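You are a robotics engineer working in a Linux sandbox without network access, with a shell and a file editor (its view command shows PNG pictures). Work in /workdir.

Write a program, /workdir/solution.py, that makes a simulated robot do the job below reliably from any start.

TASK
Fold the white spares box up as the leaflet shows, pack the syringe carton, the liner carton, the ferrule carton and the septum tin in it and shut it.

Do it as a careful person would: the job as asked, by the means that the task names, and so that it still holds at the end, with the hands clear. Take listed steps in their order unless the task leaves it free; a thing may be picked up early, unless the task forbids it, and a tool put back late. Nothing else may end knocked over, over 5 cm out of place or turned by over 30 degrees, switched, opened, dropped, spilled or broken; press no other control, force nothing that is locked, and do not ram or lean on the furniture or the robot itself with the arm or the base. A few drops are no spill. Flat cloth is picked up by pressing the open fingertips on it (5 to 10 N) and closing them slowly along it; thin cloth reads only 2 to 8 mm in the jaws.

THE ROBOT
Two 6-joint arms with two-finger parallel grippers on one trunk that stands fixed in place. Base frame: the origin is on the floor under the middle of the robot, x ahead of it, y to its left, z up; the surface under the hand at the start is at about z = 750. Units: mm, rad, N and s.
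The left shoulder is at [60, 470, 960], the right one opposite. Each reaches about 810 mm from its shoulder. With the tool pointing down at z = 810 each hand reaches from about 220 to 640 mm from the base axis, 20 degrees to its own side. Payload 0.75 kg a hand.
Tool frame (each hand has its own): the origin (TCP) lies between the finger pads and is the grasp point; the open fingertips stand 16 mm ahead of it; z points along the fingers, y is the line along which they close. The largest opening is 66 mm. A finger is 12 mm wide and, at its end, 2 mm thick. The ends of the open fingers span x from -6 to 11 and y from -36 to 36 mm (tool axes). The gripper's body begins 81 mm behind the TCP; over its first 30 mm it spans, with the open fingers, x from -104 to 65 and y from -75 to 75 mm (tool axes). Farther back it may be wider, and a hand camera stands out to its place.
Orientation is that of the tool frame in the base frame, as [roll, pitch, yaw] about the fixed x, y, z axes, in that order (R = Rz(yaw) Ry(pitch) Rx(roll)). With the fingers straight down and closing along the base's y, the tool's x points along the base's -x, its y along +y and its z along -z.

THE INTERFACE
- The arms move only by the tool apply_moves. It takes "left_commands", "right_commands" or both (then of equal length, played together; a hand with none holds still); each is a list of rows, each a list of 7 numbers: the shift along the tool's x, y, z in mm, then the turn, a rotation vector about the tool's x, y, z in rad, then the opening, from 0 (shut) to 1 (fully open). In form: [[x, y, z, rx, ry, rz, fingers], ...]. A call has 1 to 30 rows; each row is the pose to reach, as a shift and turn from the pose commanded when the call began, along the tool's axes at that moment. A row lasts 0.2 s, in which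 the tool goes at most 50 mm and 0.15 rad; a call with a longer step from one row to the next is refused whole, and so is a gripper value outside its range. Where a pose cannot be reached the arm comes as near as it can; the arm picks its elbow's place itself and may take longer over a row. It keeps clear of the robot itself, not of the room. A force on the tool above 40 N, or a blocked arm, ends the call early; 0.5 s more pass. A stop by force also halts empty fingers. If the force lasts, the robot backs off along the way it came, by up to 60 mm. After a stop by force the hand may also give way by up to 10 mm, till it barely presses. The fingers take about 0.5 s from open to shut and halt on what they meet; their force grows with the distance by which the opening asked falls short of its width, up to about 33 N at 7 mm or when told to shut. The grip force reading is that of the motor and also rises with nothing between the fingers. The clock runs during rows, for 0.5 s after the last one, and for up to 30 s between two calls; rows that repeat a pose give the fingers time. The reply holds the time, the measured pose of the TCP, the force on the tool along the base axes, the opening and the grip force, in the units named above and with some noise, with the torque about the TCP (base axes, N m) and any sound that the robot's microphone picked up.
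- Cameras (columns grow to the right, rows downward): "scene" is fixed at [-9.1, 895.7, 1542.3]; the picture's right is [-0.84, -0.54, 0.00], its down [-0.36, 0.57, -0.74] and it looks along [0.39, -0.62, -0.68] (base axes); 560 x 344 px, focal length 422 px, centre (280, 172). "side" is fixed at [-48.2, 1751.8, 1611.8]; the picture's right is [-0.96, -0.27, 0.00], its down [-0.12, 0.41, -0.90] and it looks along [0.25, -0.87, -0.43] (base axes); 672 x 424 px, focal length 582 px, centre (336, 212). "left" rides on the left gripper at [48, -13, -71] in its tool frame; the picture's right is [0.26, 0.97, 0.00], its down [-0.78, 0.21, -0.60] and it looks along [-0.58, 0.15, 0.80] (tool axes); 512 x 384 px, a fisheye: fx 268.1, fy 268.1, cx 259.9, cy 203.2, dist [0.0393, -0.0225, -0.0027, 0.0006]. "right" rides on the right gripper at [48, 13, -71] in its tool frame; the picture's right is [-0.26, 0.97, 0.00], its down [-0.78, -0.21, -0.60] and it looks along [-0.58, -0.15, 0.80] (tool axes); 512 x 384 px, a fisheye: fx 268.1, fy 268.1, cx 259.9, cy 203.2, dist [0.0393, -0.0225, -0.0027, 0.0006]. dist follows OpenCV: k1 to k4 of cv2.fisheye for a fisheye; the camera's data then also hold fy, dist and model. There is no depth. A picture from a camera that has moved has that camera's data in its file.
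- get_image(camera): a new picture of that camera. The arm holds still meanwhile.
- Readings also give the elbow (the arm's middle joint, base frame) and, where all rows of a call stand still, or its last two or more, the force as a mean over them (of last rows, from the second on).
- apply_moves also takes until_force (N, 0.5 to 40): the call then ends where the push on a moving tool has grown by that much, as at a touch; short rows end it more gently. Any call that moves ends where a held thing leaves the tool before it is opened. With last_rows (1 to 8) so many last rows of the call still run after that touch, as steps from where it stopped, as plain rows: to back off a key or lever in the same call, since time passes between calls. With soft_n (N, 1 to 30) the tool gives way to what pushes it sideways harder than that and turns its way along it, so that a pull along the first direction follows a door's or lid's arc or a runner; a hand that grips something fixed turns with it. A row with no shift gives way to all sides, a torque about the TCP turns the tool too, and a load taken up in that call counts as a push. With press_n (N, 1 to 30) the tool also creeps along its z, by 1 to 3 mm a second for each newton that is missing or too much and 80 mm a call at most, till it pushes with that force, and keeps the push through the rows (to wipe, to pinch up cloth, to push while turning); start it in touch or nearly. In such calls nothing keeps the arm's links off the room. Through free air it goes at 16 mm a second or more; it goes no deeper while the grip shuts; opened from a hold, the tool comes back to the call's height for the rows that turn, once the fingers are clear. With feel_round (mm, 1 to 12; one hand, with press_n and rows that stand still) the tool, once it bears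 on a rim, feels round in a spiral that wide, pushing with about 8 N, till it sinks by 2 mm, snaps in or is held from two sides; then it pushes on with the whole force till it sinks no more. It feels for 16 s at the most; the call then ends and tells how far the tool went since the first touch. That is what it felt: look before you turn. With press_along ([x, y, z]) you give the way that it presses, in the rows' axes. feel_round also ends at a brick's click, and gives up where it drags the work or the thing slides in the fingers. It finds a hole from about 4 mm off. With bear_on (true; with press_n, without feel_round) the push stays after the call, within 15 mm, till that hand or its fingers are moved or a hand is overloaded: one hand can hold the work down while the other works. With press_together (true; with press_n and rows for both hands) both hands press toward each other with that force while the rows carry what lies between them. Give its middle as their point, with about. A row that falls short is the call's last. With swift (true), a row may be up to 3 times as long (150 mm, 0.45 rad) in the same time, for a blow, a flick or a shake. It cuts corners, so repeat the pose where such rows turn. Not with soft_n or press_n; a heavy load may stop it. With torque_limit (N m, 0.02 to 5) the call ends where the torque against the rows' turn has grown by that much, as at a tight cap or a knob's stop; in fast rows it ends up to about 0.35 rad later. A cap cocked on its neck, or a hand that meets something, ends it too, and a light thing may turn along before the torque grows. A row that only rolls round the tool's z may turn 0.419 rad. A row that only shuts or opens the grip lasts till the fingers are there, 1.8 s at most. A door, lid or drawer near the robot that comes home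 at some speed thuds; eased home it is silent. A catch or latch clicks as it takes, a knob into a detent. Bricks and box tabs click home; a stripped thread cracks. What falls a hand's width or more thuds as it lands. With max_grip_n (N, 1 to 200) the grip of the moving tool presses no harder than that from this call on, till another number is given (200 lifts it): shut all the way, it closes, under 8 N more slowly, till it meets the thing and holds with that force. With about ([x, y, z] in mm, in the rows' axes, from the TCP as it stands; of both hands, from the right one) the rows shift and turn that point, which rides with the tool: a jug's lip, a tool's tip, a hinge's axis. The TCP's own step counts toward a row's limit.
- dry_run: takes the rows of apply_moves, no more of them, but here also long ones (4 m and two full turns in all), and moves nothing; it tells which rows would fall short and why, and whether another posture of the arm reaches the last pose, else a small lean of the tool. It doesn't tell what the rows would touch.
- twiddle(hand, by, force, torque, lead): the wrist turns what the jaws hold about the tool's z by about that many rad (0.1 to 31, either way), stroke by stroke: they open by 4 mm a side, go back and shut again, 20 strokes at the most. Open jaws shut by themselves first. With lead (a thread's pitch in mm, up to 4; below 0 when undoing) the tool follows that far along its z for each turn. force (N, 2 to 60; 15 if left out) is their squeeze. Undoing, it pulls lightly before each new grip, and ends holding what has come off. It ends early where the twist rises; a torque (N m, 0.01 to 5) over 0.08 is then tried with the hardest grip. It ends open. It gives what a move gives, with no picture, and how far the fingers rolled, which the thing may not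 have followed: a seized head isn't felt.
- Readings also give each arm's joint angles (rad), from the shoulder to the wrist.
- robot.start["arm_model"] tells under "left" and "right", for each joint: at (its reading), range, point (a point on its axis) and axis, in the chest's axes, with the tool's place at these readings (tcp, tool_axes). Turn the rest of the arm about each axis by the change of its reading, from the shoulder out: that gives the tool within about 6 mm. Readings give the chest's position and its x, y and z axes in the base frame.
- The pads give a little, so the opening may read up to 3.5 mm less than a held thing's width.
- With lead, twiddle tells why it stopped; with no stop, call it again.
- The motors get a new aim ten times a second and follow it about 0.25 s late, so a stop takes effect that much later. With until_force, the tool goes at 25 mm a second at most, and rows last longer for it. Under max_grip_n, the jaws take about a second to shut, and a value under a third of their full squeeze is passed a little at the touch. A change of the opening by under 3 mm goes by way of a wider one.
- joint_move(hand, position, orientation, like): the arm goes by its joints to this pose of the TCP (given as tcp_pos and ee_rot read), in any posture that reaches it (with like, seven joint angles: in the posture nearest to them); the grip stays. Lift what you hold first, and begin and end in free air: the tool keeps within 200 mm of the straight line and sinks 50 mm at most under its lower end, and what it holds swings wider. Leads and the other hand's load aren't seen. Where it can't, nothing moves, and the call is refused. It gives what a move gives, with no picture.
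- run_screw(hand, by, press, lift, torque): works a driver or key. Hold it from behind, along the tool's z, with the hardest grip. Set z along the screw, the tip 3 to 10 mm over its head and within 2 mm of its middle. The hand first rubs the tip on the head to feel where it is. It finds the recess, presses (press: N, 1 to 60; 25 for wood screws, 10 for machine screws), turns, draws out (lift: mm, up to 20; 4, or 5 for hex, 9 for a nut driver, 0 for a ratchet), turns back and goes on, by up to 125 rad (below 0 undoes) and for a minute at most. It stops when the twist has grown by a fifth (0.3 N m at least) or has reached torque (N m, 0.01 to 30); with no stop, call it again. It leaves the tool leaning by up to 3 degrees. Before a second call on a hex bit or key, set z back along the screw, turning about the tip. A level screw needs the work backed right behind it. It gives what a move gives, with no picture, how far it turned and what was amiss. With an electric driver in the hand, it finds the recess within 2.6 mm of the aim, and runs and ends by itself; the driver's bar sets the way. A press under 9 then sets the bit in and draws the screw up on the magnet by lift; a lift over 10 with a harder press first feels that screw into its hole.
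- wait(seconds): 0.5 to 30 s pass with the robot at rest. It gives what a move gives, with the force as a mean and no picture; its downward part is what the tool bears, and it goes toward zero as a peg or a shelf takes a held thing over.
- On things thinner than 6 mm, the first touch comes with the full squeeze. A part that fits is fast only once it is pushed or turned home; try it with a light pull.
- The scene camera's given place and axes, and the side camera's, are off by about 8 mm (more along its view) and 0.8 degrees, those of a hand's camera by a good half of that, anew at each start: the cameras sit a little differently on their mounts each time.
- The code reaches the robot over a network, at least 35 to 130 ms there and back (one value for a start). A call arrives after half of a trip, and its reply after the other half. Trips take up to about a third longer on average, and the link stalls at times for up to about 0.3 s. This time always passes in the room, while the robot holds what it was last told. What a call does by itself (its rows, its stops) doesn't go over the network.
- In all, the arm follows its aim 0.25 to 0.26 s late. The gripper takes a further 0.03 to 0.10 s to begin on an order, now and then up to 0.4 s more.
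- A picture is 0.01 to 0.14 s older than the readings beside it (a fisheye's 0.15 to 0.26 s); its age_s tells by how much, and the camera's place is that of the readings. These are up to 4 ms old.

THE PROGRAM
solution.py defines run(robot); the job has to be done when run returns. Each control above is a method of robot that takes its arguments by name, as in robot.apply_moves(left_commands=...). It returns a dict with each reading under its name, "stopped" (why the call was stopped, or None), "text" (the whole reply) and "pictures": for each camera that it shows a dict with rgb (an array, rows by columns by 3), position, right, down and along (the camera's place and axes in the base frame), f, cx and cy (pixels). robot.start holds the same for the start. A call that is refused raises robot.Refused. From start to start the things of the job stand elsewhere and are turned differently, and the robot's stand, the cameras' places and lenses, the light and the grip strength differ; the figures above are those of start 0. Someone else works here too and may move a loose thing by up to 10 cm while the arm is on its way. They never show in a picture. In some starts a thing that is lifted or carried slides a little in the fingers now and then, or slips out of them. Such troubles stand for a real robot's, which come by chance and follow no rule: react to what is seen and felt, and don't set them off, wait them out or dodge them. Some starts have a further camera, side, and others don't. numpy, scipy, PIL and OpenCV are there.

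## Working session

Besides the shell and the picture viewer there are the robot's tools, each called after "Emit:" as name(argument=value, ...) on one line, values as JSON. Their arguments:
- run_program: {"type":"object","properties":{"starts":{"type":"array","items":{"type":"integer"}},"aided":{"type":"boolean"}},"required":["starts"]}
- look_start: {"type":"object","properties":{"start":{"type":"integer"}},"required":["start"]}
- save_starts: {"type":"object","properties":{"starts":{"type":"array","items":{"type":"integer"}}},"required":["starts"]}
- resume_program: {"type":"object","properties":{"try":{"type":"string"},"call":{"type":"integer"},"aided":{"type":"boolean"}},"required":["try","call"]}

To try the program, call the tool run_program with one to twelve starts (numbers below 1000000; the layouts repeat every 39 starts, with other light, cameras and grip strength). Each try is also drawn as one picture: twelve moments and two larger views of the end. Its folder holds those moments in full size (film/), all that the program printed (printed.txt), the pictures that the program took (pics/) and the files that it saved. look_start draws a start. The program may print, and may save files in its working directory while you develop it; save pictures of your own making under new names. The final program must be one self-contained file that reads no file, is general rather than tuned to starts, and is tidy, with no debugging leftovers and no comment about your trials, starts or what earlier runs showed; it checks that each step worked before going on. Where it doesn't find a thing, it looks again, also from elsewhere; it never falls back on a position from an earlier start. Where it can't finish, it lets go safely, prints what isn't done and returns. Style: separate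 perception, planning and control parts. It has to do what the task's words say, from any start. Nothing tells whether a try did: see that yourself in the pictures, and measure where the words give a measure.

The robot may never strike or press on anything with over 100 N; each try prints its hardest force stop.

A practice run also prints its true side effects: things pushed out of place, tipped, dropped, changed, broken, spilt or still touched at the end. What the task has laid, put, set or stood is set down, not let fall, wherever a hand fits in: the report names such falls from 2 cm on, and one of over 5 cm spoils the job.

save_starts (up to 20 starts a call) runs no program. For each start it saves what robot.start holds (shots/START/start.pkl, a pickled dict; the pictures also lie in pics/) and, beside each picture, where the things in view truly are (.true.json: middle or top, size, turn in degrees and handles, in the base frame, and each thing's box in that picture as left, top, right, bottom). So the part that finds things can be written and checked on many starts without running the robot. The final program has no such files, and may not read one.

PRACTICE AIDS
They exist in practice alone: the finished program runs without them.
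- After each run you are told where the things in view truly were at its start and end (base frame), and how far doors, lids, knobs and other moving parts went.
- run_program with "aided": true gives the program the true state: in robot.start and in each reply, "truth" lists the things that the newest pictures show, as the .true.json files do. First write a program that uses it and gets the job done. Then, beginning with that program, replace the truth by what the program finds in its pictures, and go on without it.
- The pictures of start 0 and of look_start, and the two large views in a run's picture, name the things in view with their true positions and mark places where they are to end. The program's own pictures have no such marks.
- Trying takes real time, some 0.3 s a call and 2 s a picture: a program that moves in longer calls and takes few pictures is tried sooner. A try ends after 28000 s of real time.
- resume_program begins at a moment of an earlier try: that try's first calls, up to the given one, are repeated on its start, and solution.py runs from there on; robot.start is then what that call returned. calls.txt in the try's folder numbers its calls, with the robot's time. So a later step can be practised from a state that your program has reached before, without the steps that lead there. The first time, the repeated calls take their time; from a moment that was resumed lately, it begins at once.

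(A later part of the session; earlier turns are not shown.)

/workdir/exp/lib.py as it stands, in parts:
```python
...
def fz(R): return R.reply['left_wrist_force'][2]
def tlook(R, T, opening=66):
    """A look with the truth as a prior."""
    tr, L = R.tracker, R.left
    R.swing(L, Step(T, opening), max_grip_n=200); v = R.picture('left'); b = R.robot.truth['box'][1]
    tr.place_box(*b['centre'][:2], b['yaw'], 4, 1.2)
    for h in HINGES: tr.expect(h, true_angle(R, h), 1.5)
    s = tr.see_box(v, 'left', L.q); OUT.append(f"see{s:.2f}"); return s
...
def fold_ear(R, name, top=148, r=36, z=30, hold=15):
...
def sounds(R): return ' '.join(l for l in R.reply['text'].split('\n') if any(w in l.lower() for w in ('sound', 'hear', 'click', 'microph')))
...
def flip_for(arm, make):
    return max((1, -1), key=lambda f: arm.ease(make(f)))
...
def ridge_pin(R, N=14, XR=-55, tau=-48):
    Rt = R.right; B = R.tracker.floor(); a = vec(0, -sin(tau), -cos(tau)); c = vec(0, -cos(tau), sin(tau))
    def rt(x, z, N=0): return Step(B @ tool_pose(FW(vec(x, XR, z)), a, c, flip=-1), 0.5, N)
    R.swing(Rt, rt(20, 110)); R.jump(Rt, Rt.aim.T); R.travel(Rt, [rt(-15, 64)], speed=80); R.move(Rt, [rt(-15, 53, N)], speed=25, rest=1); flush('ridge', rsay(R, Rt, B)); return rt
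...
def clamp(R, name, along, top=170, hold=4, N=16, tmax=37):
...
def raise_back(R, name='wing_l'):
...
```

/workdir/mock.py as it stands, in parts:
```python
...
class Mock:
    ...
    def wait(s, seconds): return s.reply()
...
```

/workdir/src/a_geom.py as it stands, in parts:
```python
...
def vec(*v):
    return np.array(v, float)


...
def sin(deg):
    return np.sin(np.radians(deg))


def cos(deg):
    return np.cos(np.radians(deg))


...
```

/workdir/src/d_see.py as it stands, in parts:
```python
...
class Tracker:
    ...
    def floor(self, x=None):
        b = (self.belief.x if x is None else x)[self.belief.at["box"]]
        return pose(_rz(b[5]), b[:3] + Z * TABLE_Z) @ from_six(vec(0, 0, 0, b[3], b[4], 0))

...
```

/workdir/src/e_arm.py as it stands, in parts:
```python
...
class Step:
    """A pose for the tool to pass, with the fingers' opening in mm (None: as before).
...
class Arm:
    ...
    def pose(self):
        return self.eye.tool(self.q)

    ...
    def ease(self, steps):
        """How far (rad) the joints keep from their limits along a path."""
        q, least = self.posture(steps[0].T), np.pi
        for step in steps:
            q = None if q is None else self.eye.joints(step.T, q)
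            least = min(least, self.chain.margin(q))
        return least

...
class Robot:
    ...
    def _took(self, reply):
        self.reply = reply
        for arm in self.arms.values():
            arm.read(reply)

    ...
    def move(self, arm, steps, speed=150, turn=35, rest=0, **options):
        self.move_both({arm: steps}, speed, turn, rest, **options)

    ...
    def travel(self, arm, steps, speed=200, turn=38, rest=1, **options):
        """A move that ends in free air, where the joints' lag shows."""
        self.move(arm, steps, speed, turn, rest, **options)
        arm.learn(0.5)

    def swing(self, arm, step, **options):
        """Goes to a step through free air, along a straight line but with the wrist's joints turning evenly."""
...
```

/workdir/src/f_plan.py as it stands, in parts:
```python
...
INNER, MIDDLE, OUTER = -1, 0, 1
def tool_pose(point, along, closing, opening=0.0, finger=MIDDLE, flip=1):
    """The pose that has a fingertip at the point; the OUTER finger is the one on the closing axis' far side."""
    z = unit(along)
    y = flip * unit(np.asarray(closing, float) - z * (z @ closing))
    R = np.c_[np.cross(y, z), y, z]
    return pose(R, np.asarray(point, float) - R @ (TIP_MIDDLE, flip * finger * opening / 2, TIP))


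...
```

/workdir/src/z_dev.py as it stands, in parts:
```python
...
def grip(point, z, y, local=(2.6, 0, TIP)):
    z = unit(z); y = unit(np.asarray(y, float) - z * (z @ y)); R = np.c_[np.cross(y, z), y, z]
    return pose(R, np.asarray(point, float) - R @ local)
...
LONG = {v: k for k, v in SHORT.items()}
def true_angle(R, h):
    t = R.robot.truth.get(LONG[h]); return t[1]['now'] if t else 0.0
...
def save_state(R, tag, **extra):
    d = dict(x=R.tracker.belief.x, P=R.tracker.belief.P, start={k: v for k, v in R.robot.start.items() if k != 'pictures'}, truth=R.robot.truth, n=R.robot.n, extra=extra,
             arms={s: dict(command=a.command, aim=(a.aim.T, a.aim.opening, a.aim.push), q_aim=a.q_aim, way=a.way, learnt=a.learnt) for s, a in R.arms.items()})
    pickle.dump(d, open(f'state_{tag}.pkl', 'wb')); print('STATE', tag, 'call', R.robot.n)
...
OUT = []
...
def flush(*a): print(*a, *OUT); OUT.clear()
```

```bash
cd /workdir; cat src/e_arm.py; cat mk; cat mock.py
```

```text
# =====================================================================================
# Control: true poses become rows, with the joints' lag and the wanted push allowed for
# =====================================================================================

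class Trouble(Exception):
    """A step that cannot go on as planned."""


class Step:
    """A pose for the tool to pass, with the fingers' opening in mm (None: as before).
    Where it bears on something, it is to push down with that many newtons."""

    def __init__(self, T, opening=None, push=0.0):
        self.T, self.opening, self.push = T, opening, push


class Arm:
    """One arm. Friction keeps each joint short of its command, by an amount that is learnt on the way."""

    GIVE = vec(0, 1 / 520e3, 1 / 450e3, 0, 0, 0)    # rad per N mm

    def __init__(self, start, side, chain, eye):
        self.side, self.chain, self.eye = side, chain, eye
        self.read(start)
        self.command = chain.forward(self.q)
        self.aim = Step(self.pose, FULL_OPENING)
        self.q_aim, self.way, self.learnt = self.q.copy(), np.zeros(6), np.zeros((2, 6))

    def read(self, reply):
        T = pose(Rotation.from_euler("xyz", reply[self.side + "_ee_rot"]).as_matrix(), reply[self.side + "_tcp_pos"])
        rough = np.array(reply[self.side + "_joint angles"])[Chain.USED]
        fine = self.chain.inverse(T, rough)
        self.q = fine if fine is not None and np.abs(fine - rough).max() < 0.02 else rough
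        self.width = reply[self.side + "_grip_width"]
        self.squeeze = reply[self.side + "_gripper_force"]

    @property
    def pose(self):
        return self.eye.tool(self.q)

    def halted(self):
        """After a stop the commanded pose is the measured one."""
        self.command, self.q_aim, self.aim = self.chain.forward(self.q), self.q, Step(self.pose, self.aim.opening)

    def _shares(self):
        return np.array([1 + self.way, 1 - self.way]) / 2

    def lag(self, q):
        """By how much (rad) each joint stays off its command, for the way in which it last moved."""
        weight = self.eye.loads(q)[0]
        usual = np.array([[-2.5, 4, -6, -3, 0, -3], [2.2, 6.5 * weight, 8, 3, 6, 3]]) / 1000
        return ((usual + self.learnt) * self._shares()).sum(0)

    def bend(self, q, step):
        """By how much (rad) the joints must be aimed beyond a step for the tool to push down there."""
        return -step.push * self.chain.jacobian(q, apply(step.T, TIP * Z))[2] * self.GIVE

    def learn(self, gain):
        self.learnt += gain * self._shares() * np.clip(self.q - self.q_aim, -0.015, 0.015)

    def posture(self, T):
        """The joints for a pose, with the forearm little rolled and the wrist off its limits; None out of reach."""
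        q = self.eye.joints(T, np.zeros(6))
        if q is None:
            return None
        flipped = self.eye.joints(T, q * (1, 1, 1, 1, -1, 1) - np.pi * np.sign(q) * (0, 0, 0, 1, 0, 1))
        return max((wrap(p, 2 * np.pi) for p in (q, flipped)), key=lambda p: min(self.chain.margin(p), 0.5) - 0.25 * abs(p[3]))

    def ease(self, steps):
        """How far (rad) the joints keep from their limits along a path."""
        q, least = self.posture(steps[0].T), np.pi
        for step in steps:
            q = None if q is None else self.eye.joints(step.T, q)
            least = min(least, self.chain.margin(q))
        return least

    def sample(self, steps, speed, turn):
        """Steps for single rows, at speed mm and turn degrees a second at the most."""
        rows, last = [], self.aim
        for step in steps:
            opening = last.opening if step.opening is None else step.opening
            move = to_six(inv(last.T) @ step.T)
            shift = np.linalg.norm(step.T[:3, 3] - last.T[:3, 3]) + 0.4 * abs(step.push - last.push)
            seconds = max(shift / speed, np.degrees(np.linalg.norm(move[3:])) / turn)
            n = max(1, int(np.ceil(seconds / 0.2 - 1e-6)))
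            rows += [Step(blend(last.T, step.T, t), opening if opening == 0 else last.opening + t * (opening - last.opening),
                          last.push + t * (step.push - last.push)) for t in np.arange(1, n + 1) / n]
            last = rows[-1]
        return rows

    def commands(self, steps):
        """The poses to command and the openings, one for each step."""
        planned, q = [], self.q_aim
        for step in steps:
            q = self.eye.joints(step.T, q)
            if self.chain.margin(q) < 0.01:
                raise Trouble(f"the {self.side} arm cannot reach {step.T[:3, 3].round()}")
            planned.append(q)
        out = []
        for step, q in zip(steps, planned):
            self.way = np.clip(self.way + (q - self.q_aim) / 0.0015, -1, 1)
            if step.push > 2:
                self.way[1] = 1
            out.append((self.chain.forward(q - self.lag(q) + self.bend(q, step)), step.opening))
            self.q_aim, self.aim = q, step
        return out


class Robot:
    """Both arms and their cameras."""

    def __init__(self, robot):
        self.robot = robot
        chains = {side: Chain(robot.start, side) for side in ("left", "right")}
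        self.tracker = Tracker(chains)
        self.arms = {side: Arm(robot.start, side, chains[side], self.tracker.eyes[side]) for side in chains}
        self.left, self.right = self.arms["left"], self.arms["right"]
        self.reply = robot.start

    def _took(self, reply):
        self.reply = reply
        for arm in self.arms.values():
            arm.read(reply)

    def _play(self, plans, carrying=False, **options):
        """Sends each arm's commanded poses, in calls of at most 30 rows. Card that leaves the jaws ends a call,
        and the rest is then sent anew; that is trouble only while something is carried."""
        length = max(len(p) for p in plans.values())
        rows = self._rows({arm: p + p[-1:] * (length - len(p)) for arm, p in plans.items()})
        while True:
            total = len(next(iter(rows.values())))
            n = -(-total // -(-total // 30))
            call = {arm.side + "_commands": [[*map(float, to_six(inv(arm.command) @ T)), float(np.clip(w / FULL_OPENING, 0, 1))]
                                             for T, w in r[:n]] for arm, r in rows.items()}
            self._took(self.robot.apply_moves(**call, **options))
            stopped = self.reply["stopped"]
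            if stopped and (carrying or "left the tool" not in stopped):
                for arm in self.arms.values():
                    arm.halted()
                raise Trouble(stopped)
            if stopped:
                n = max(0, int(re.search(r"row (\d+)", stopped + " row 1").group(1)) - 2)
                for arm in self.arms.values():
                    rows.setdefault(arm, [(arm.command, arm.aim.opening)] * total)
                    arm.command = arm.chain.forward(arm.q)
                rows = self._rows({arm: r[n:] for arm, r in rows.items()})
                continue
            for arm, r in rows.items():
                arm.command = r[n - 1][0]
            for line in self.reply["text"].split("\n"):
                if "out of reach" in line:
                    raise Trouble(line)
            if n == total:
                break
            rows = {arm: r[n:] for arm, r in rows.items()}
        for arm in plans:
            arm.q_aim = arm.chain.inverse(arm.chain.forward(arm.q_aim), arm.q)

    @staticmethod
    def _rows(plans):
        """Splits commanded poses into steps that are short enough for a row."""
        rows = {arm: [] for arm in plans}
        for k in range(len(next(iter(plans.values())))):
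            before = {arm: p[k - 1][0] if k else arm.command for arm, p in plans.items()}
            moves = [to_six(inv(before[arm]) @ p[k][0]) for arm, p in plans.items()]
            n = int(max(max(np.linalg.norm(m[:3]) / 46, np.linalg.norm(m[3:]) / 0.14) for m in moves)) + 1
            for arm, p in plans.items():
                rows[arm] += [(blend(before[arm], p[k][0], t), p[k][1]) for t in np.arange(1, n + 1) / n]
        return rows

    def move(self, arm, steps, speed=150, turn=35, rest=0, **options):
        self.move_both({arm: steps}, speed, turn, rest, **options)

    def move_both(self, paths, speed=150, turn=35, rest=0, late=False, **options):
        """With late, the fingers get their orders a row later, and so keep in step with the slower arm."""
        plans = {}
        for arm, steps in paths.items():
            rows = arm.sample(steps, speed, turn)
            if late:
                rows = [Step(now.T, before.opening, now.push) for before, now in zip([arm.aim] + rows, rows)] + rows[-1:]
            plans[arm] = arm.commands(rows + rows[-1:] * rest)
        self._play(plans, **options)

    def travel(self, arm, steps, speed=200, turn=38, rest=1, **options):
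        """A move that ends in free air, where the joints' lag shows."""
        self.move(arm, steps, speed, turn, rest, **options)
        arm.learn(0.5)

    def swing(self, arm, step, **options):
        """Goes to a step through free air, along a straight line but with the wrist's joints turning evenly."""
        q0, q1 = arm.q_aim, arm.posture(step.T)
        if arm.chain.margin(q1) < 0.01:
            raise Trouble(f"the {arm.side} arm cannot reach {step.T[:3, 3].round()}")
        n = int(np.abs(q1 - q0).max() / 0.12) + 1
        steps = []
        for t in np.arange(1, n + 1) / n:
            T = arm.eye.tool(q0 + t * (q1 - q0))
            T[2, 3] = max(T[2, 3], arm.aim.T[2, 3] + t * (step.T[2, 3] - arm.aim.T[2, 3]))
            steps.append(Step(T, step.opening))
        self.travel(arm, steps, **options)

    def jump(self, arm, T):
        """Goes to a pose by the joints, which also makes the commanded pose known."""
        q = arm.eye.joints(T, arm.q)
        arm.command = arm.chain.forward(q)
        self._took(self.robot.joint_move(hand=arm.side, position=arm.command[:3, 3].tolist(),
                                         orientation=Rotation.from_matrix(arm.command[:3, :3]).as_euler("xyz").tolist(),
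                                         like=np.insert(q, 2, 0.0).tolist()))
        arm.q_aim, arm.aim = q, Step(T, arm.aim.opening)

    def picture(self, camera):
        return View(self.robot.get_image(camera=camera)["pictures"][camera])
#!/bin/bash
cd /workdir; cat src/[a-y]_*.py src/z_dev.py exp/lib.py exp/$1.py > solution.py; python3 -m py_compile solution.py && echo ok
"""Kinematic smoke test: python3 mock.py START"""
import sys, os, pickle, copy, json, glob
import numpy as np
sys.path.insert(0, '/workdir'); from lay import things
S = int(sys.argv[1]); os.makedirs(f'/tmp/mock_start{S}', exist_ok=True); os.chdir(f'/tmp/mock_start{S}')
g = {'__name__': 'sol'}; exec(compile(open('/workdir/solution.py').read(), 'solution.py', 'exec'), g)
Rotation = g['Rotation']; st = pickle.load(open(f'/workdir/shots/{S % 39}/start.pkl', 'rb')); TH = things(S % 39)
class Mock:
    class Refused(Exception): pass
    def __init__(s):
        s.start = st; s.ch = {h: g['Chain'](st, h) for h in ('left', 'right')}
        s.q = {h: np.array(st[h + '_joint angles'])[g['Chain'].USED] for h in s.ch}; s.w = {h: 66. for h in s.ch}; s.t = 0; s.n = 0
        st['truth'] = list(TH.values())
    def reply(s):
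        s.n += 1; r = {'stopped': None, 'text': '', 'clock': s.t, 'truth': list(TH.values()), 'pictures': st['pictures']}
        for h in s.ch:
            T = s.ch[h].forward(s.q[h])
            r.update({h + '_tcp_pos': T[:3, 3].tolist(), h + '_ee_rot': Rotation.from_matrix(T[:3, :3]).as_euler('xyz').tolist(), h + '_joint angles': np.insert(s.q[h], 2, 0).tolist(),
                      h + '_grip_width': max(s.w[h], 2.0), h + '_gripper_force': 10. * (s.w[h] < 2), h + '_wrist_force': [0, 0, 0], h + '_wrist_torque': [0, 0, 0]})
        return r
    def apply_moves(s, **a):
        for h in s.ch:
            rows = a.get(h + '_commands'); T0 = s.ch[h].forward(s.q[h]); assert rows is None or 1 <= len(rows) <= 30
            for r in rows or []:
                q = s.ch[h].inverse(T0 @ g['from_six'](np.array(r[:6])), s.q[h]); assert q is not None
                if np.abs(q - s.q[h]).max() > 0.6: print('MOCK big joint step', h, (q - s.q[h]).round(2), q.round(2), file=sys.stderr)
                s.q[h] = q; s.w[h] = r[6] * 66
        s.t += 0.5 + 0.2 * max(len(a.get(h + '_commands') or []) for h in s.ch); return s.reply()
    def joint_move(s, hand, position, orientation, like):
        s.q[hand] = s.ch[hand].inverse(g['pose'](Rotation.from_euler('xyz', orientation).as_matrix(), position), np.array(like)[g['Chain'].USED]); s.t += 3; return s.reply()
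    def get_image(s, camera): return {'pictures': st['pictures'], 'truth': list(TH.values())}
    def wait(s, seconds): return s.reply()
    def dry_run(s, **a): return s.reply()
b = TH['white spares box']; T = g['Tracker']
T.see_box = lambda *a, **k: 0.9; T.see_fingers = lambda *a: True
T.find_blank = lambda self, *a: self.place_box(*b['centre'][:2], b['yaw'], 1, 1) or 3.0
m = Mock()
if g.get('RESUME'):
    d = pickle.load(open(g['RESUME'], 'rb')); m.q = {h: a['q_aim'].copy() for h, a in d['arms'].items()}
    for h, a in d['arms'].items(): m.q[h] = m.ch[h].inverse(a['command'], m.q[h])
    TH = {k: v[1] for k, v in d['truth'].items()}; m.start = m.reply()
g['run'](m); sys.stdout = sys.__stdout__
print('mock end', round(m.t), 's', m.n, 'calls'); os.system('grep -h TROUBLE more.txt 2>/dev/null; grep -h "cannot reach" more.txt | cut -c1-150')
```

```bash
cd /workdir; cat exp/lib.py
```

```text
def tilt_of(R, C):
    T = inv(C.frame) @ R.left.pose; return np.degrees(np.arctan2(T[0, 2], -T[2, 2]))
def mom(R, C): return (inv(C.frame)[:3, :3] @ R.reply['left_wrist_torque'])[1]
def fz(R): return R.reply['left_wrist_force'][2]
def tlook(R, T, opening=66):
    """A look with the truth as a prior."""
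    tr, L = R.tracker, R.left
    R.swing(L, Step(T, opening), max_grip_n=200); v = R.picture('left'); b = R.robot.truth['box'][1]
    tr.place_box(*b['centre'][:2], b['yaw'], 4, 1.2)
    for h in HINGES: tr.expect(h, true_angle(R, h), 1.5)
    s = tr.see_box(v, 'left', L.q); OUT.append(f"see{s:.2f}"); return s
def drag(R, x, y, yaw, at=(0, 0), N=16):
    L = R.left; A = R.tracker.floor(); B = flat_pose(x, y, A[2, 3], yaw); g = grip((*at, CARD), -Z, Y)
    R.swing(L, Step(pose(None, 80 * Z) @ A @ g, 66)); R.travel(L, [Step(pose(None, 7 * Z) @ A @ g)])
    R.move(L, [Step(A @ g, 66, N)], speed=25, rest=1); OUT.append(f"F{fz(R):.0f}")
    R.move(L, [Step(B @ g, 66, N)], speed=50, turn=15, rest=1); OUT.append(f"F{fz(R):.0f}")
    R.move(L, [Step(pose(None, 80 * Z) @ B @ g)]); flush('drag', x, y, yaw, tr_str(R.robot))
def fork(R, name, C, a0, upto=90):
    L = R.left; n = C.length
    E = C.on_flap(a0, n, CARD / 2); zt = 3.0; h = E[2] - zt; w = min(E[0] + 12, 66)
    R.travel(L, [C.step((E[0] + 5, 0, zt + 20), 0, w, OUTER), C.step((E[0] + 5, 0, zt + 5), 0, w, OUTER)], speed=100)
    R.move(L, [C.step((E[0] + 5, 0, zt), 0, w, OUTER)], speed=30)
    def at(a, opening=0):
        E = C.on_flap(a, n, CARD / 2); w = h / np.tan(np.radians(a)) + CARD / sin(a)
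        return Step(C.tool(E - h * Z, 0, min(w, E[0]), OUTER), opening)
    R.move(L, [at(a0)], rest=2); note(R, C, name, 'met')
    for part in ((a0 + 4, a0 + 8, 32), (40, 50), (62, 76, 90)):
        R.move(L, [at(a) for a in part], speed=40); note(R, C, name, 'f', False)
    return n - h
def fold(R, name, C, r, top, hold=12, N=4):
    L = R.left
    R.move(L, [Step(C.tool(C.on_flap(a, r), a - 90), 0, N) for a in np.linspace(90, top, 7)[1:]], turn=25, rest=1); note(R, C, name, f'{top}'); OUT.append(tr_str(R.robot)[:22])
    R.robot.wait(seconds=hold); note(R, C, name, 'held', False); back = 0.6 * top
    R.move(L, [Step(C.tool(C.on_flap(a, r), a - 90), 0) for a in np.linspace(top, back, 7)[1:]], turn=25)
    R.move(L, [Step(L.aim.T, 20)], rest=2); R.move(L, [Step(pose(None, 50 * Z) @ L.aim.T, 20)]); note(R, C, name, 'rest', False)
def press(R, step, want=20, N=10):
    L = R.left; R.move(L, [step(N)], speed=25, rest=1)
    for _ in range(4):
        if fz(R) > want - 2: break
        N += min(want - fz(R), 8); R.move(L, [step(N)], speed=25, rest=1)
    return N
def balance(R, C, E, w, want, level=0.1, t=-4.0, dt=0.5):
    L = R.left
    R.travel(L, [C.step(E + 22 * Z, t, w, OUTER), C.step(E + 7 * Z, t, w, OUTER)], speed=100)
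    N = press(R, lambda N: C.step(E, t, w, OUTER, N), want); s = f"N{N:.0f} F{fz(R):.0f} m"
    for _ in range(10):
        if mom(R, C) > level: break
        t += dt; R.move(L, [C.step(E, t, w, OUTER, N)])
    OUT.append(s + f"{mom(R, C):.1f} t{t}"); return N, t
def recover(R, e):
    L = R.left; OUT.append('TR ' + str(e)[:70]); R.move(L, [Step(L.pose, min(66, L.width + 12))], max_grip_n=200, rest=1); R.move(L, [Step(pose(None, 60 * Z) @ L.pose, 66)])
def best_flip(R, name):
    return max((1, -1), key=lambda f: R.left.ease([Crease(R.tracker.floor(), name, f).step(Crease.on_flap(a, 40), a - 90) for a in range(90, 151, 10)]))
def ear_tool(R, name, a, r, z, flip, lean=0):
    ps = panel_poses(R.tracker.floor(), {**R.tracker.angles(), name: a}); p = PANELS[name]; s = np.sign(p.hinge[0]); T = ps[name]
    return tool_pose(apply(T, (s * (91.5 + z), p.hinge[1] + p.outward[1] * r, CARD / 2)), T[:3, :3] @ (-s * X), T[:3, 2], flip=flip)
def fold_ear(R, name, top=148, r=36, z=30, hold=15):
    L = R.left; a0 = true_angle(R, name)
    flip = max((1, -1), key=lambda f: L.ease([Step(ear_tool(R, name, a, r, z, f)) for a in np.linspace(a0, top, 8)]))
    tlook(R, pose(None, 70 * Z) @ ear_tool(R, name, a0, r, z, flip), 40); at = lambda a, z=z: ear_tool(R, name, a, r, z, flip)
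    R.travel(L, [Step(at(a0, z + 35), 24), Step(at(a0), 24)], speed=80); R.move(L, [Step(at(a0), 0)], rest=2); OUT.append(f"w{L.width}")
    for part in np.array_split(np.linspace(a0, top, 13)[1:], 3):
        R.move(L, [Step(at(a), 0) for a in part]); OUT.append(f"{part[-1]:.0f}:{true_angle(R, name):.0f}")
    R.robot.wait(seconds=hold)
    R.move(L, [Step(at(a), 0) for a in np.linspace(top, 0.6 * top, 6)[1:]]); R.move(L, [Step(at(0.6 * top), 20)], rest=2); R.move(L, [Step(at(0.6 * top, z + 60), 20)])
    flush(name, flip, '->', true_angle(R, name), tr_str(R.robot)[:20])
def fstr(R):
    b = R.robot.truth['box'][1]; a = lambda h: true_angle(R, h)
    return f"[f{a('front'):.0f} t{a('top'):.0f}+{a('inner'):.0f} e{a('ear_lf'):.0f},{a('ear_rf'):.0f} s{a('side_l'):.0f},{a('side_r'):.0f} y{b['centre'][1]:.0f} z{b['centre'][2] - 751:.0f} w{R.left.width:.0f} g{R.left.squeeze:.0f} F{fz(R):.0f}]" + ''.join(l for l in R.reply['text'].split('\n') if 'sound' in l or 'hear' in l or 'click' in l)
def wall2(f, t, r, outside=0.0, top=8):
    return Crease.on_flap(f, 53.2) + Crease.on_flap(f + top, 6.8) + Crease.on_flap(f + t, r, outside)
def sounds(R): return ' '.join(l for l in R.reply['text'].split('\n') if any(w in l.lower() for w in ('sound', 'hear', 'click', 'microph')))
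def clamp2(R, flip, N=20, force=9, roll=46, hold=10, want=18, d=4, along=0):
    L = R.left; tr = R.tracker; C = Crease(tr.floor(), 'front', flip, along); f0 = true_angle(R, 'front'); a = ang(R, 'inner')
    roll = min(roll, 94 - f0); xk = 60 * cos(f0) + 1.5; P = vec(-d, 0, CARD / 2); w = min(66, xk + d + 8)
    xe = 60 * cos(f0) + 50 * cos(f0 + a); top = 60 * sin(f0) + 50 * sin(f0 + a); x1 = max(xe + 8, xk + 8) - 66
    R.swing(L, C.step((min(x1, xe - 10), 0, top + 15), 0, 66, INNER))
    R.travel(L, [C.step((min(x1, xe - 10), 0, top - 15), 0, 66, INNER), C.step((-d, 0, 25), 1, 66, INNER), C.step(P + 7 * Z, 1, w, INNER)], speed=80); OUT.append(fstr(R))
    N = press(R, lambda N: C.step(P, 1, w, INNER, N), want, N); note(R, C, 'front', f'N{N:.0f}')
    R.move(L, [Step(C.tool(P, 1, xk + d, INNER), 0, N)], rest=4, max_grip_n=force); OUT.append(fstr(R))
    w = L.width + 1
    for part in np.array_split(np.linspace(1, roll, 7)[1:], 2):
        R.move(L, [Step(C.tool(P, r, w - r / 15, INNER), 0, N * (1 - r / 120)) for r in part], turn=25, speed=30, rest=1); OUT.append(f"{part[-1]:.0f}" + fstr(R))
    R.robot.wait(seconds=hold); OUT.append(fstr(R))
    R.move(L, [Step(C.tool(P, r, w, INNER), 0, N * 0.5) for r in (roll * 0.6, roll * 0.3)], turn=30); OUT.append(fstr(R))
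    R.move(L, [Step(C.tool(P + 4 * Z, roll * 0.3, 66, INNER), 66)], speed=30, rest=1, max_grip_n=200)
    R.move(L, [C.step(P + vec(-14, 0, 30), 10, 66, INNER), C.step(P + vec(-14, 0, 110), 5, 66, INNER)]); OUT.append(fstr(R))
def rsay(R, arm, B):
    T = inv(B) @ arm.pose; p = apply(T, (2.6, 0, TIP))
    return f"{arm.side[0]}({p[0]:.0f},{p[1]:.1f},{p[2]:.1f} F{np.round(R.reply[arm.side + '_wrist_force']).astype(int).tolist()})"
def flip_for(arm, make):
    return max((1, -1), key=lambda f: arm.ease(make(f)))
def rlook(R, arm, T, opening=66, truth=False):
    tr = R.tracker; R.swing(arm, Step(T, opening), max_grip_n=200); v = R.picture(arm.side)
    for h in HINGES: tr.expect(h, true_angle(R, h), 1.5)
    s = tr.see_box(v, arm.side, arm.q); OUT.append(f"see{s:.2f}"); return s
def FW(p):
    """crease coordinates of the front wall (x out, X along, z) to floor coordinates"""
    return vec(p[1], -81.5 - p[0], p[2] + CARD / 2)
def notch(R, XR=-55, XL=30, tau=-48, lean=0, zo=46, push=14):
    tr, L, Rt = R.tracker, R.left, R.right; B = tr.floor(); f0 = true_angle(R, 'front')
    pin = lambda z, N=0: Step(B @ tool_pose((XL, 10, CARD + z), (0, -.25, -1), Y, 20, flip=1), 20, N)
    R.swing(L, pin(90)); R.travel(L, [pin(7)], speed=100); R.move(L, [pin(0, 12)], speed=25, rest=1); OUT.append(rsay(R, L, B))
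    a = vec(0, -sin(tau), -cos(tau)); c = vec(0, -cos(tau), sin(tau)); a = a * cos(lean) + X * sin(lean)
    def rt(p, w, N=0, ex=0): return Step(B @ tool_pose(FW(p + XR * Y), a, c, w, OUTER, flip=-1), w - ex, N)
    on = lambda f, out=2.5: Crease.on_flap(f, zo, out)
    T = rt(on(90), 20).T; OUT.append(f"x{(inv(B) @ T)[:3, 0].round(1)} ease {Rt.ease([rt(on(f0), 66), rt(on(90), 20)]):.2f}")
    back = vec(-sin(tau), 0, cos(tau))
    R.swing(Rt, rt(on(f0, 5) + 50 * back, 66)); R.travel(Rt, [rt(on(f0, 5), 66)], speed=60); OUT.append(fstr(R) + rsay(R, Rt, B))
    for part in ((f0, (f0 + 90) / 2), (80, 93)):
        R.move(Rt, [rt(on(f), 66) for f in part], speed=40, rest=1); OUT.append(f"{part[-1]}" + fstr(R) + rsay(R, Rt, B))
    on = lambda f, out=2.5, r=42: Crease.on_flap(f, r, out)
    for w in (45, 30, 19):
        R.move(Rt, [rt(on(94, r=41 + (w - 19) / 8), w)], speed=30, rest=1); OUT.append(f"w{w}" + fstr(R) + f"{Rt.width} g{Rt.squeeze}")
    R.move(Rt, [rt(on(95), 18, push, 1)], speed=30, rest=2); OUT.append(f"N" + fstr(R) + f"{Rt.width} g{Rt.squeeze}" + rsay(R, Rt, B))
    flush(); return B, rt, on
def v_close(R, B, XL=48, z=14):
    L = R.left; lean = (-.4, 0, -1)
    v = lambda y, z, w, N=0: Step(B @ tool_pose((XL, y, z), lean, Y, flip=1), w, N)
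    vi = lambda x, z, w, N=0: Step(B @ tool_pose(FW(vec(x, XL, z)), lean, -Y, w, INNER, flip=-1), w, N)
    R.move(L, [Step(pose(None, 75 * Z) @ L.aim.T, 20)]); OUT.append(fstr(R))
    R.swing(L, vi(-36, 85, 50)); R.travel(L, [vi(-36, 62, 50)], speed=70); OUT.append(fstr(R))
    R.move(L, [vi(-35, 46, 50), vi(-31, 32, 48, 4)], speed=40); OUT.append(fstr(R) + rsay(R, L, B))
    R.move(L, [vi(-26, 18, 40, 9)], speed=30, rest=1); OUT.append(fstr(R) + rsay(R, L, B))
    R.move(L, [vi(-24, 16, 28, 8), vi(-17, 12, 19, 5)], speed=15, rest=1); OUT.append(fstr(R) + rsay(R, L, B))
    R.move(L, [v(-78.1, z, 7, 2)], speed=15, rest=3); OUT.append(fstr(R) + rsay(R, L, B)); flush()
    return v
def rcal(R):
    tr, Rt = R.tracker, R.right; B = tr.floor(); P = lambda p, z, y, f: B @ tool_pose(p, z, y, flip=f)
    R.jump(Rt, P((-30, -200, 170), (.2, .45, -.85), X, 1)); R.move(Rt, [Rt.aim], rest=1)
    for p, z, y in (((-30, -190, 150), (.2, .45, -.85), X), ((-80, -150, 110), (.1, .6, -.75), (1, .3, 0)), ((0, -150, 110), (.4, .6, -.7), (1, -.8, 0)), ((-55, -170, 75), (0, .74, -.67), (0, -.67, -.74))):
        rlook(R, Rt, P(p, z, y, 1 if y[0] else -1))
    flush('rcal')
def chain_point(f, t, i, r, outside=0.0):
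    return Crease.on_flap(f, 53.2) + Crease.on_flap(f + t, 6.8) + Crease.on_flap(f + t + i, r, outside)
def scoop(R, B, N=6, into=5, up=14, tau=-48, XR=-20, fwd=2):
    Rt = R.right; a = vec(0, -sin(tau), -cos(tau)); c = vec(0, -cos(tau), sin(tau))
    def rt(x, z, N=0, tau=tau): return Step(B @ tool_pose(FW(vec(x, XR, z)), (0, -sin(tau), -cos(tau)), (0, -cos(tau), sin(tau)), flip=-1), 0.5, N)
    z0 = -CARD / 2 + 2.4 * sin(-tau); E = 109.8 + 1.6
    R.travel(Rt, [rt(E + 12, 25), rt(E + 9, 8)], speed=80); R.move(Rt, [rt(E + 9, z0, N)], speed=25, rest=1); OUT.append(rsay(R, Rt, B))
    R.move(Rt, [rt(E - into, z0, N)], speed=25, rest=1); OUT.append(rsay(R, Rt, B))
    R.move(Rt, [rt(E - into - fwd, z0 + up)], speed=20, rest=1); OUT.append(rsay(R, Rt, B) + fstr(R)[:14]); flush(N, into)
    return rt
def drag(R, x, y, yaw, at=(0, 0), N=14):
    L = R.left; A = R.tracker.floor(); B = flat_pose(x, y, A[2, 3], yaw); g = grip((*at, CARD), -Z, Y)
    R.swing(L, Step(pose(None, 80 * Z) @ A @ g, 66)); R.travel(L, [Step(pose(None, 7 * Z) @ A @ g)])
    R.move(L, [Step(A @ g, 66, N)], speed=25, rest=1); OUT.append(f"F{fz(R):.0f}"); hold = inv(A) @ L.pose; aim = B
    for k in range(3):
        R.move(L, [Step(aim @ g, 66, N)], speed=50, turn=15, rest=1); now = L.pose @ inv(hold); OUT.append(f"F{fz(R):.0f} {now[:2, 3].round()} {yaw_of(now):.0f}")
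        d = B[:2, 3] - now[:2, 3]; e = wrap(yaw - yaw_of(now))
        if np.linalg.norm(d) < 4 and abs(e) < 1.5: break
        aim = flat_pose(*(aim[:2, 3] + d), A[2, 3], yaw_of(aim) + e)
    R.move(L, [Step(flat_pose(*now[:2, 3], A[2, 3], yaw_of(now)) @ g, 66, N / 2), Step(pose(None, 80 * Z) @ flat_pose(*now[:2, 3], A[2, 3], yaw_of(now)) @ g)]); flush('drag', x, y, yaw, tr_str(R.robot))
def best_flip(R, name, along=0):
    return max((1, -1), key=lambda f: R.left.ease([Crease(R.tracker.floor(), name, f, along).step((15 - t * .7, 0, t * .4), t) for t in range(-5, 51, 5)]))
def rpin(R, p=(0, -165, CARD), tilt=30, N=16, w=50):
    Rt = R.right; B = R.tracker.floor(); a = vec(0, sin(tilt), -cos(tilt))
    flip = flip_for(Rt, lambda f: [Step(B @ tool_pose(p, a, X, flip=f))])
    at = lambda z, N=0: Step(B @ tool_pose(vec(*p) + z * Z, a, X, flip=flip), w, N)
    R.swing(Rt, at(70)); R.travel(Rt, [at(9)], speed=80); R.move(Rt, [at(0, N)], speed=25, rest=1); flush('pin', flip, rsay(R, Rt, B)); return at
def edge_z(R, name):
    b = R.robot.truth['box'][1]; ps = panel_poses(pose(), {h: true_angle(R, h) for h in HINGES}); p = PANELS[name]
    return apply(ps[name], p.hinge + p.outward * p.length)[2] - CARD / 2
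def ridge_pin(R, N=14, XR=-55, tau=-48):
    Rt = R.right; B = R.tracker.floor(); a = vec(0, -sin(tau), -cos(tau)); c = vec(0, -cos(tau), sin(tau))
    def rt(x, z, N=0): return Step(B @ tool_pose(FW(vec(x, XR, z)), a, c, flip=-1), 0.5, N)
    R.swing(Rt, rt(20, 110)); R.jump(Rt, Rt.aim.T); R.travel(Rt, [rt(-15, 64)], speed=80); R.move(Rt, [rt(-15, 53, N)], speed=25, rest=1); flush('ridge', rsay(R, Rt, B)); return rt
def tips(R, C):
    L = R.left; T = inv(C.frame) @ L.pose; return [apply(T, (2.6, k * C.flip * L.width / 2, TIP)) for k in (-1, 1)]
def pinch(R, name, C, a0, want=22, roll=34, hold=3, ex=6.5):
    L = R.left; n = C.length * cos(a0); gap = 3.5; w = min(66, n + gap + 15); E = vec(n + gap, 0, -CARD / 2); t = -4.6
    R.travel(L, [C.step(E + 30 * Z, t, w, OUTER), C.step(E + 7 * Z, t, w, OUTER)], speed=100)
    N = press(R, lambda N: C.step(E, t, w, OUTER, N), want, 14); ms = []
    for _ in range(12):
        t += 0.45; R.move(L, [C.step(E, t, w, OUTER, N)]); ms.append(mom(R, C)); i, o = tips(R, C)
        if len(ms) > 1 and (ms[-1] > min(np.median(ms[:-1]) + 0.45, 0.5) or i[2] - o[2] < 2.1): break
    gap = o[0] - n; c = w - max(3.1, gap + ex); s = f"t{t:.1f} d{i[2] - o[2]:.1f} gap{gap:.1f} F{fz(R):.0f}"
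    E = E - X * (w - c) * 0.6
    R.move(L, [Step(C.tool(E, t, w - (w - c) * 0.6, OUTER), c, N)], rest=1); s += f" {ang(R, name):.0f}/{L.squeeze:.0f}"
    w = L.width + 1; P = apply(inv(C.frame) @ L.aim.T, (TIP_MIDDLE, -C.flip * w / 2, TIP)); d = w - n
    span = lambda r: d * cos(r) + np.sqrt(n * n - (d * sin(r))**2); at = lambda r, z=0: C.tool(P - X * r / 12 + z * Z, t + r, span(r), INNER)
    R.move(L, [Step(at(r), c, N) for r in (1, 2.5, 4.5, 7, 10, 14, *np.arange(roll, 16, -5)[::-1])], turn=28); i, o = tips(R, C)
    s += f" > {ang(R, name):.0f}/{L.squeeze:.0f} F{fz(R):.0f}"
    if L.squeeze > 1.5: R._took(R.robot.wait(seconds=hold)); s += f" H{ang(R, name):.0f}"
    R.move(L, [Step(at(roll, 3), c), Step(at(roll, 14), 66), C.step((n / 2, 0, 60), roll * .6, 66)], speed=100); OUT.append(f"[{s}]")
def pose_options(R, name, along, tilts, leans=(0,)):
    L = R.left; best = None
    for lean in leans:
        for f in (1, -1):
            C = Crease(R.tracker.floor(), name, f, along, lean); steps = [C.step((15 - t * .7, 0, 10 + t * .2), t) for t in tilts]
            e = L.ease(steps); q5 = min(abs(L.posture(s.T)[4]) for s in steps) if e > 0 else 0
            score = min(e, 0.35) + min(q5, 0.3) - abs(lean) / 400
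            if best is None or score > best[0]: best = (score, f, lean)
    return best[1:]
def crease_up(R, name, along):
    L = R.left; tr = R.tracker; flip, _ = pose_options(R, name, along, range(-5, 31, 5)); roll = 30 if name[-1] == 'r' else 36
    for k in range(7):
        tlook(R, Crease(tr.floor(), name, flip, along).tool((22, 0, 85), 0)); a0 = ang(R, name); OUT[-1] = f'R{a0:.0f}'
        if a0 > 20: break
        try: pinch(R, name, Crease(tr.floor(), name, flip, along), a0, roll=roll)
        except Trouble as e: recover(R, e); R.jump(L, L.aim.T)
    flush(name, flip); flip, lean = pose_options(R, name, along, range(0, 51, 5), (0, -10, 10, -18, 18))
    C = Crease(tr.floor(), name, flip, along, lean); R.swing(L, C.step((22, 0, 70), 0, 60)); r = fork(R, name, C, a0); flush(name, 'fork', flip, lean, round(r)); return C, r
def clamp(R, name, along, top=170, hold=4, N=16, tmax=37):
    L = R.left; tr = R.tracker; flip, _ = pose_options(R, name, along, range(0, 31, 5))
    tlook(R, Crease(tr.floor(), name, flip, along).tool((-8, 0, 95), 0)); a0 = ang(R, name); C = Crease(tr.floor(), name, flip, along); n = C.length
    xi = min(n + 2, 63 - n * cos(a0 - 3)); P = vec(-xi, 0, CARD / 2)
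    def at(a, N=N, z=0, w=None):
        t = np.interp(a, (a0, a0 + 10, 122), (3, 6, tmax))
        w = w or max(n * cos(a - t) + xi * cos(t), (CARD / 2 + xi * sin(a) + P[2] * cos(a)) / sin(a - t))
        return C.step(P + (2.4 * sin(t) + z) * Z, t, min(w, 66), INNER, N)
    R.travel(L, [at(a0, 0, n + 10, 66), at(a0, 0, 7, 66)], speed=80); N = press(R, lambda N: at(a0, N, 0, 66), 21, 16); note(R, C, name, f'xi{xi:.0f} N{N:.0f}')
    for part in np.array_split(np.linspace(a0, top, 13)[1:], 3):
        R.move(L, [at(a, N) for a in part], speed=25, turn=20, late=True); note(R, C, name, f'{part[-1]:.0f}N{N:.0f}'); OUT.append(f"x{R.reply['left_wrist_force'][0]:.0f}")
    R._took(R.robot.wait(seconds=hold))
    R.move(L, [at(top, 8)] + [at(a, 6) for a in np.linspace(top, 90, 7)[1:]] + [at(a0 + 10, 0, 8, 66), at(a0, 0, n + 15, 66)], speed=40, turn=25, late=True); flush(name, ang(R, name), tr_str(R.robot)[:22])
def wing_tool(R, B, name, b, l, flip, a, Yg=228, r=22, lean=45):
    T = panel_poses(B, {'back': b, 'lid': l, name: a})[name]; s = np.sign(PANELS[name].hinge[0])
    return tool_pose(apply(T, (s * (87.5 + r), Yg, CARD / 2)), T[:3, :3] @ vec(-s * cos(lean), -sin(lean), 0), T[:3, 2], flip=flip)
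def lstr(R):
    a = lambda h: true_angle(R, h); b = R.robot.truth['box'][1]
    return f"[b{a('back'):.0f} l{a('lid'):.0f} f{a('flap'):.0f} w{a('wing_l'):.0f},{a('wing_r'):.0f} e{a('ear_lb'):.0f},{a('ear_rb'):.0f} s{a('side_l'):.0f},{a('side_r'):.0f} {b['centre'][0]:.0f},{b['centre'][1]:.0f},{b['centre'][2] - 751:.0f} F{fz(R):.0f}]" + sounds(R)
def raise_back(R, name='wing_l'):
    L = R.left; tr = R.tracker; tlook(R, tr.floor() @ grip((-40, 200, 130), -Z, Y)); B = tr.floor(); a = ang(R, name)
    flip = flip_for(L, lambda f: [Step(wing_tool(R, B, name, b, 0, f, a)) for b in range(0, 91, 10)]); at = lambda b, l=0, back=0: wing_tool(R, B, name, b, l, flip, a) @ pose(None, -back * Z)
    OUT.append(f"flip {flip} ease {L.ease([Step(at(b)) for b in range(0, 91, 10)]):.2f}")
    R.swing(L, Step(at(0, 0, 70), 24)); R.travel(L, [Step(at(0), 24)], speed=80); R.move(L, [Step(at(0), 0)], rest=2); OUT.append(f"w{L.width}")
    for part in np.array_split(np.linspace(0, 91, 19)[1:], 2):
        R.move(L, [Step(at(b, b / 20), 0) for b in part], turn=20); OUT.append(f"{part[-1]:.0f}" + lstr(R))
    R._took(R.robot.wait(seconds=4))
    R.move(L, [Step(at(b, 0), 0) for b in np.linspace(91, 44, 7)[1:]], turn=25); R.move(L, [Step(at(44), 24)], rest=2); R.move(L, [Step(at(44, 0, 70), 24)]); OUT.append(lstr(R)); flush('back')
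def shut(R, X0=0, w=60):
    L = R.left; tr = R.tracker; B = tr.floor(); b0, l0 = true_angle(R, 'back'), true_angle(R, 'lid')
    def at(b, l, N=0, away=0, flip=1):
        T = panel_poses(B, {'back': b, 'lid': l})['lid']; t = np.interp(b + l, (40, 120), (-35, 0)); a = B[:3, :3] @ vec(0, sin(t), -cos(t)); c = B[:3, :3] @ vec(0, cos(t), sin(t))
        p = apply(T, (X0, 288, 0)) + 28 * a + 12 * c if b + l < 105 + t else apply(T, (X0, 260, 0)) + 4.8 * c * sin(b + l)
        return Step(tool_pose(p + away * c, a, B[:3, 0], flip=flip), w, N)
    flip = flip_for(L, lambda f: [at(b, l, flip=f) for b, l in ((b0, l0), (90, 20), (90, 90))]); go = lambda *a, **k: at(*a, flip=flip, **k)
    R.swing(L, Step(pose(None, 60 * Z) @ go(b0, l0, away=12).T, w)); R.travel(L, [go(b0, l0, away=12)], speed=80)
    for part in (((b0, l0), (52, 2), (65, 4), (75, 8)), ((83, 16), (88, 25), (90, 38)), ((90, 50), (90, 60)), ((90, 70),), ((90, 78),), ((90, 85),)):
        R.move(L, [go(*p) for p in part], speed=60, rest=1); OUT.append(f"{part[-1]}" + lstr(R))
    R.move(L, [go(90, 90, 5)], speed=25, rest=3); OUT.append('N5' + lstr(R))
    R.move(L, [go(90, 90, 12)], speed=25, rest=3); OUT.append('N12' + lstr(R)); R._took(R.robot.wait(seconds=5))
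    for l in (86, 78, 60):
        R.move(L, [go(90, l)], speed=30, rest=2); OUT.append(f'{l}' + lstr(R))
    R.move(L, [Step(pose(None, 100 * Z) @ L.aim.T, w)], rest=2); OUT.append(lstr(R)); flush('shut')
```

```bash
cd /workdir; cat >> exp/lib.py <<'EOF'
def lstr(R):
    def a(h):
        t = R.robot.truth.get(LONG[h]); return f"{t[1]['now']:.0f}" + ('' if t[0] == R.robot.n else '?') if t else '-'
    b = R.robot.truth['box'][1]
    return f"[b{a('back')} l{a('lid')} f{a('flap')} w{a('wing_l')},{a('wing_r')} e{a('ear_lb')},{a('ear_rb')} s{a('side_l')},{a('side_r')} {b['centre'][0]:.0f},{b['centre'][1]:.0f},{b['centre'][2] - 751:.0f},y{b['yaw']:.0f} F{fz(R):.0f}]" + sounds(R)
def backstop(R, B, z=42, tilt=45):
    Rt = R.right; a = vec(0, sin(tilt), -cos(tilt)); flip = flip_for(Rt, lambda f: [Step(B @ tool_pose((0, -85, z), a, X, flip=f))])
    at = lambda y, z: Step(B @ tool_pose((0, y, z), a, X, flip=flip), 66)
    R.swing(Rt, at(-110, z + 60)); R.travel(Rt, [at(-100, z)], speed=80); R.travel(Rt, [at(-83 - 4.8 * cos(tilt), z)], speed=40); return at
def shut2(R, B, X0=0):
    L = R.left; b0 = true_angle(R, 'back')
    def at(p, t, finger, N=0, flip=1): return Step(B @ tool_pose(vec(X0, *p), (0, -sin(t), -cos(t)), (0, -cos(t), sin(t)), 66, finger, flip), 66, N)
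    def on_lid(e, u): return vec(81.5 + (53.5 + u) * cos(e) + 4 * sin(e), (53.5 + u) * sin(e) - 4 * cos(e))
    flip = flip_for(L, lambda f: [at(on_lid(b0, 140), 55, OUTER, flip=f), at((83, 35), 58, INNER, flip=f), at((83, 35), 18, INNER, flip=f)]); go = lambda *a: at(*a, flip=flip)
    OUT.append(f"flip {flip} ease {L.ease([go(on_lid(b0 - 8, 160), 55, OUTER), go((83, 35), 58, INNER)]):.2f}")
    R.swing(L, go(on_lid(b0, 175) + (10, 60), 55, OUTER)); R.travel(L, [go(on_lid(b0 - 5, 175), 55, OUTER), go(on_lid(b0 - 5, 135), 55, OUTER)], speed=80); OUT.append(lstr(R))
    for part in (((50, 125), (60, 110)), ((72, 90), (85, 65))):
        R.move(L, [go(on_lid(*p), 58, OUTER) for p in part], speed=60, rest=1); OUT.append(f"{part[-1]}" + lstr(R))
    for y, t in ((100, 58), (86, 58), (85, 48), (85, 38), (85, 31), (85, 25), (84, 20), (82, 17)):
        R.move(L, [go((y, 35), t, INNER)], speed=40, turn=15, rest=1); OUT.append(f"\n{y},{t}" + lstr(R))
    R.move(L, [go((81, 35), 15, INNER, 6)], speed=25, rest=2); OUT.append('N6' + lstr(R)); R._took(R.robot.wait(seconds=10))
    for y, t in ((83, 25), (83, 35), (90, 35), (105, 35)):
        R.move(L, [go((y, 35), t, INNER)], speed=40, turn=15, rest=2); OUT.append(f"\n{y},{t}" + lstr(R))
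    R.move(L, [Step(pose(None, 100 * Z) @ L.aim.T)], rest=2); OUT.append(lstr(R)); flush('shut')
EOF
cat > exp/e44.py <<'EOF'
RESUME = '/workdir/runs/068_start0/state_flap.pkl'
def experiment(R):
    tr, L, Rt = R.tracker, R.left, R.right
    assert true_angle(R, 'flap') > 95
    R.move(Rt, [Step(pose(None, 30 * Z) @ Rt.aim.T)]); tlook(R, tr.floor() @ grip((0, 60, 150), -Z, Y)); ridge_pin(R, 20)
    clamp(R, 'wing_l', -18)
    for e in ('ear_lb', 'ear_rb'): fold_ear(R, e, 160, 39, 37, 5)
    raise_back(R); save_state(R, 'back')
    tlook(R, tr.floor() @ grip((0, -20, 170), -Z, Y)); B = tr.floor()
    R.move(Rt, [Step(pose(None, 40 * Z) @ Rt.aim.T)], speed=60); backstop(R, B)
    shut2(R, B); save_state(R, 'shut')
EOF
./mk e44; python3 mock.py 0 2>&1 | tail -3; tail -3 /tmp/mock_start0/more.txt | cut -c1-300
```

```text
ok
mock end 125 s 73 calls
90,35[b-0 l-0 f102 w64,96 e76,83 s89,89 414,222,0,y-5 F0] 
105,35[b-0 l-0 f102 w64,96 e76,83 s89,89 414,222,0,y-5 F0] [b-0 l-0 f102 w64,96 e76,83 s89,89 414,222,0,y-5 F0]
STATE shut call 679
```

Emit:
resume_program(try="068_start0", call=601, aided=true)

```text
start 0: the program ran to its end; ended at 1229 s after 78 calls; force stops 0; side effects: spares front is still touched; spares lid is still touched; picture: runs/074_start0/film.png
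truly, at the start (base frame, mm): white spares box middle [412.0, 257.0, 751.0], turned 0.0 degrees; syringe carton middle [466.0, -183.0, 764.0], turned -121.0 degrees; white spares box inside top [412.0, 259.0, 753.0], turned 0.0 degrees; liner carton middle [404.0, -131.0, 763.0], turned -126.0 degrees; ferrule carton middle [351.0, -59.0, 763.0], turned -119.0 degrees; septum tin middle [304.0, -132.0, 764.0], turned -123.0 degrees; grey picking tray middle [392.0, -135.0, 756.0], turned -123.0 degrees; white spares box left side middle [294.0, 257.0, 751.0], turned to 0.0 degrees (shut 90.0, open 0.0); white spares box front wall middle [413.0, 149.0, 751.0], turned to -0.0 degrees (shut 90.0, open 0.0); white spares box left front ear middle [295.0, 149.0, 751.0], turned to -0.0 degrees (shut 90.0, open 0.0); white spares box wall top middle [413.0, 119.0, 751.0], turned to -0.0 degrees (shut 90.0, open 0.0); white spares box inner wall middle [413.0, 90.0, 751.0], turned to -0.0 degrees (shut 90.0, open 0.0); white spares box back wall middle [412.0, 366.0, 751.0], turned to -0.0 degrees (shut 90.0, open 0.0); white spares box left back ear middle [294.0, 364.0, 751.0], turned to 0.0 degrees (shut 90.0, open 0.0); headspace cap middle [605.0, -64.0, 821.0], turned -90.0 degrees; white spares box right side middle [530.0, 258.0, 751.0], turned to 0.0 degrees (shut 90.0, open 0.0)
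truly, at the end (base frame, mm): white spares box middle [412.0, 217.0, 751.0], turned -8.0 degrees; syringe carton middle [466.0, -183.0, 764.0], turned -121.0 degrees; white spares box inside top [412.0, 219.0, 753.0], turned -8.0 degrees; liner carton middle [404.0, -131.0, 763.0], turned -126.0 degrees; ferrule carton middle [351.0, -59.0, 763.0], turned -119.0 degrees; septum tin middle [304.0, -132.0, 764.0], turned -123.0 degrees; white spares box wall top middle [401.0, 140.0, 805.0], turned to 80.6 degrees (shut 90.0, open 0.0); white spares box front wall middle [401.0, 136.0, 778.0], turned to 89.5 degrees (shut 90.0, open 0.0); white spares box inner wall middle [402.0, 143.0, 779.0], turned to 98.5 degrees (shut 90.0, open 0.0); white spares box lid middle [422.0, 291.0, 866.0], turned to 56.2 degrees (shut 90.0, open 0.0); white spares box lid flap middle [415.0, 240.0, 922.0], turned to 99.9 degrees (shut 90.0, open 0.0); white spares box right lid wing middle [503.0, 260.0, 860.0], turned to 96.4 degrees (shut 90.0, open 0.0); white spares box left lid wing middle [334.0, 283.0, 860.0], turned to 92.7 degrees (shut 90.0, open 0.0); white spares box right side middle [503.0, 205.0, 778.0], turned to 89.8 degrees (shut 90.0, open 0.0); white spares box left side middle [321.0, 230.0, 778.0], turned to 89.8 degrees (shut 90.0, open 0.0); white spares box back wall middle [425.0, 311.0, 775.0], turned to 60.0 degrees (shut 90.0, open 0.0)
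truly, parts that move: white spares box left side turns from 90 (shut) to 0 (open) degrees: 0 at the start, 0 to 89.8 on the way, 89.8 at the end; white spares box front wall turns from 90 (shut) to 0 (open) degrees: -0 at the start, -0 to 90.5 on the way, 89.5 at the end; white spares box left front ear turns from 90 (shut) to 0 (open) degrees: -0 at the start, -0 to 90.6 on the way, 89.6 at the end; white spares box wall top turns from 90 (shut) to 0 (open) degrees: -0 at the start, -0 to 81.4 on the way, 80.6 at the end; white spares box inner wall turns from 90 (shut) to 0 (open) degrees: -0 at the start, -0 to 98.5 on the way, 98.5 at the end; white spares box back wall turns from 90 (shut) to 0 (open) degrees: -0 at the start, -1.5 to 90.7 on the way, 60 at the end; white spares box left back ear turns from 90 (shut) to 0 (open) degrees: 0 at the start, 0 to 160.5 on the way, 90.3 at the end; white spares box right side turns from 90 (shut) to 0 (open) degrees: 0 at the start, 0 to 89.9 on the way, 89.8 at the end
```

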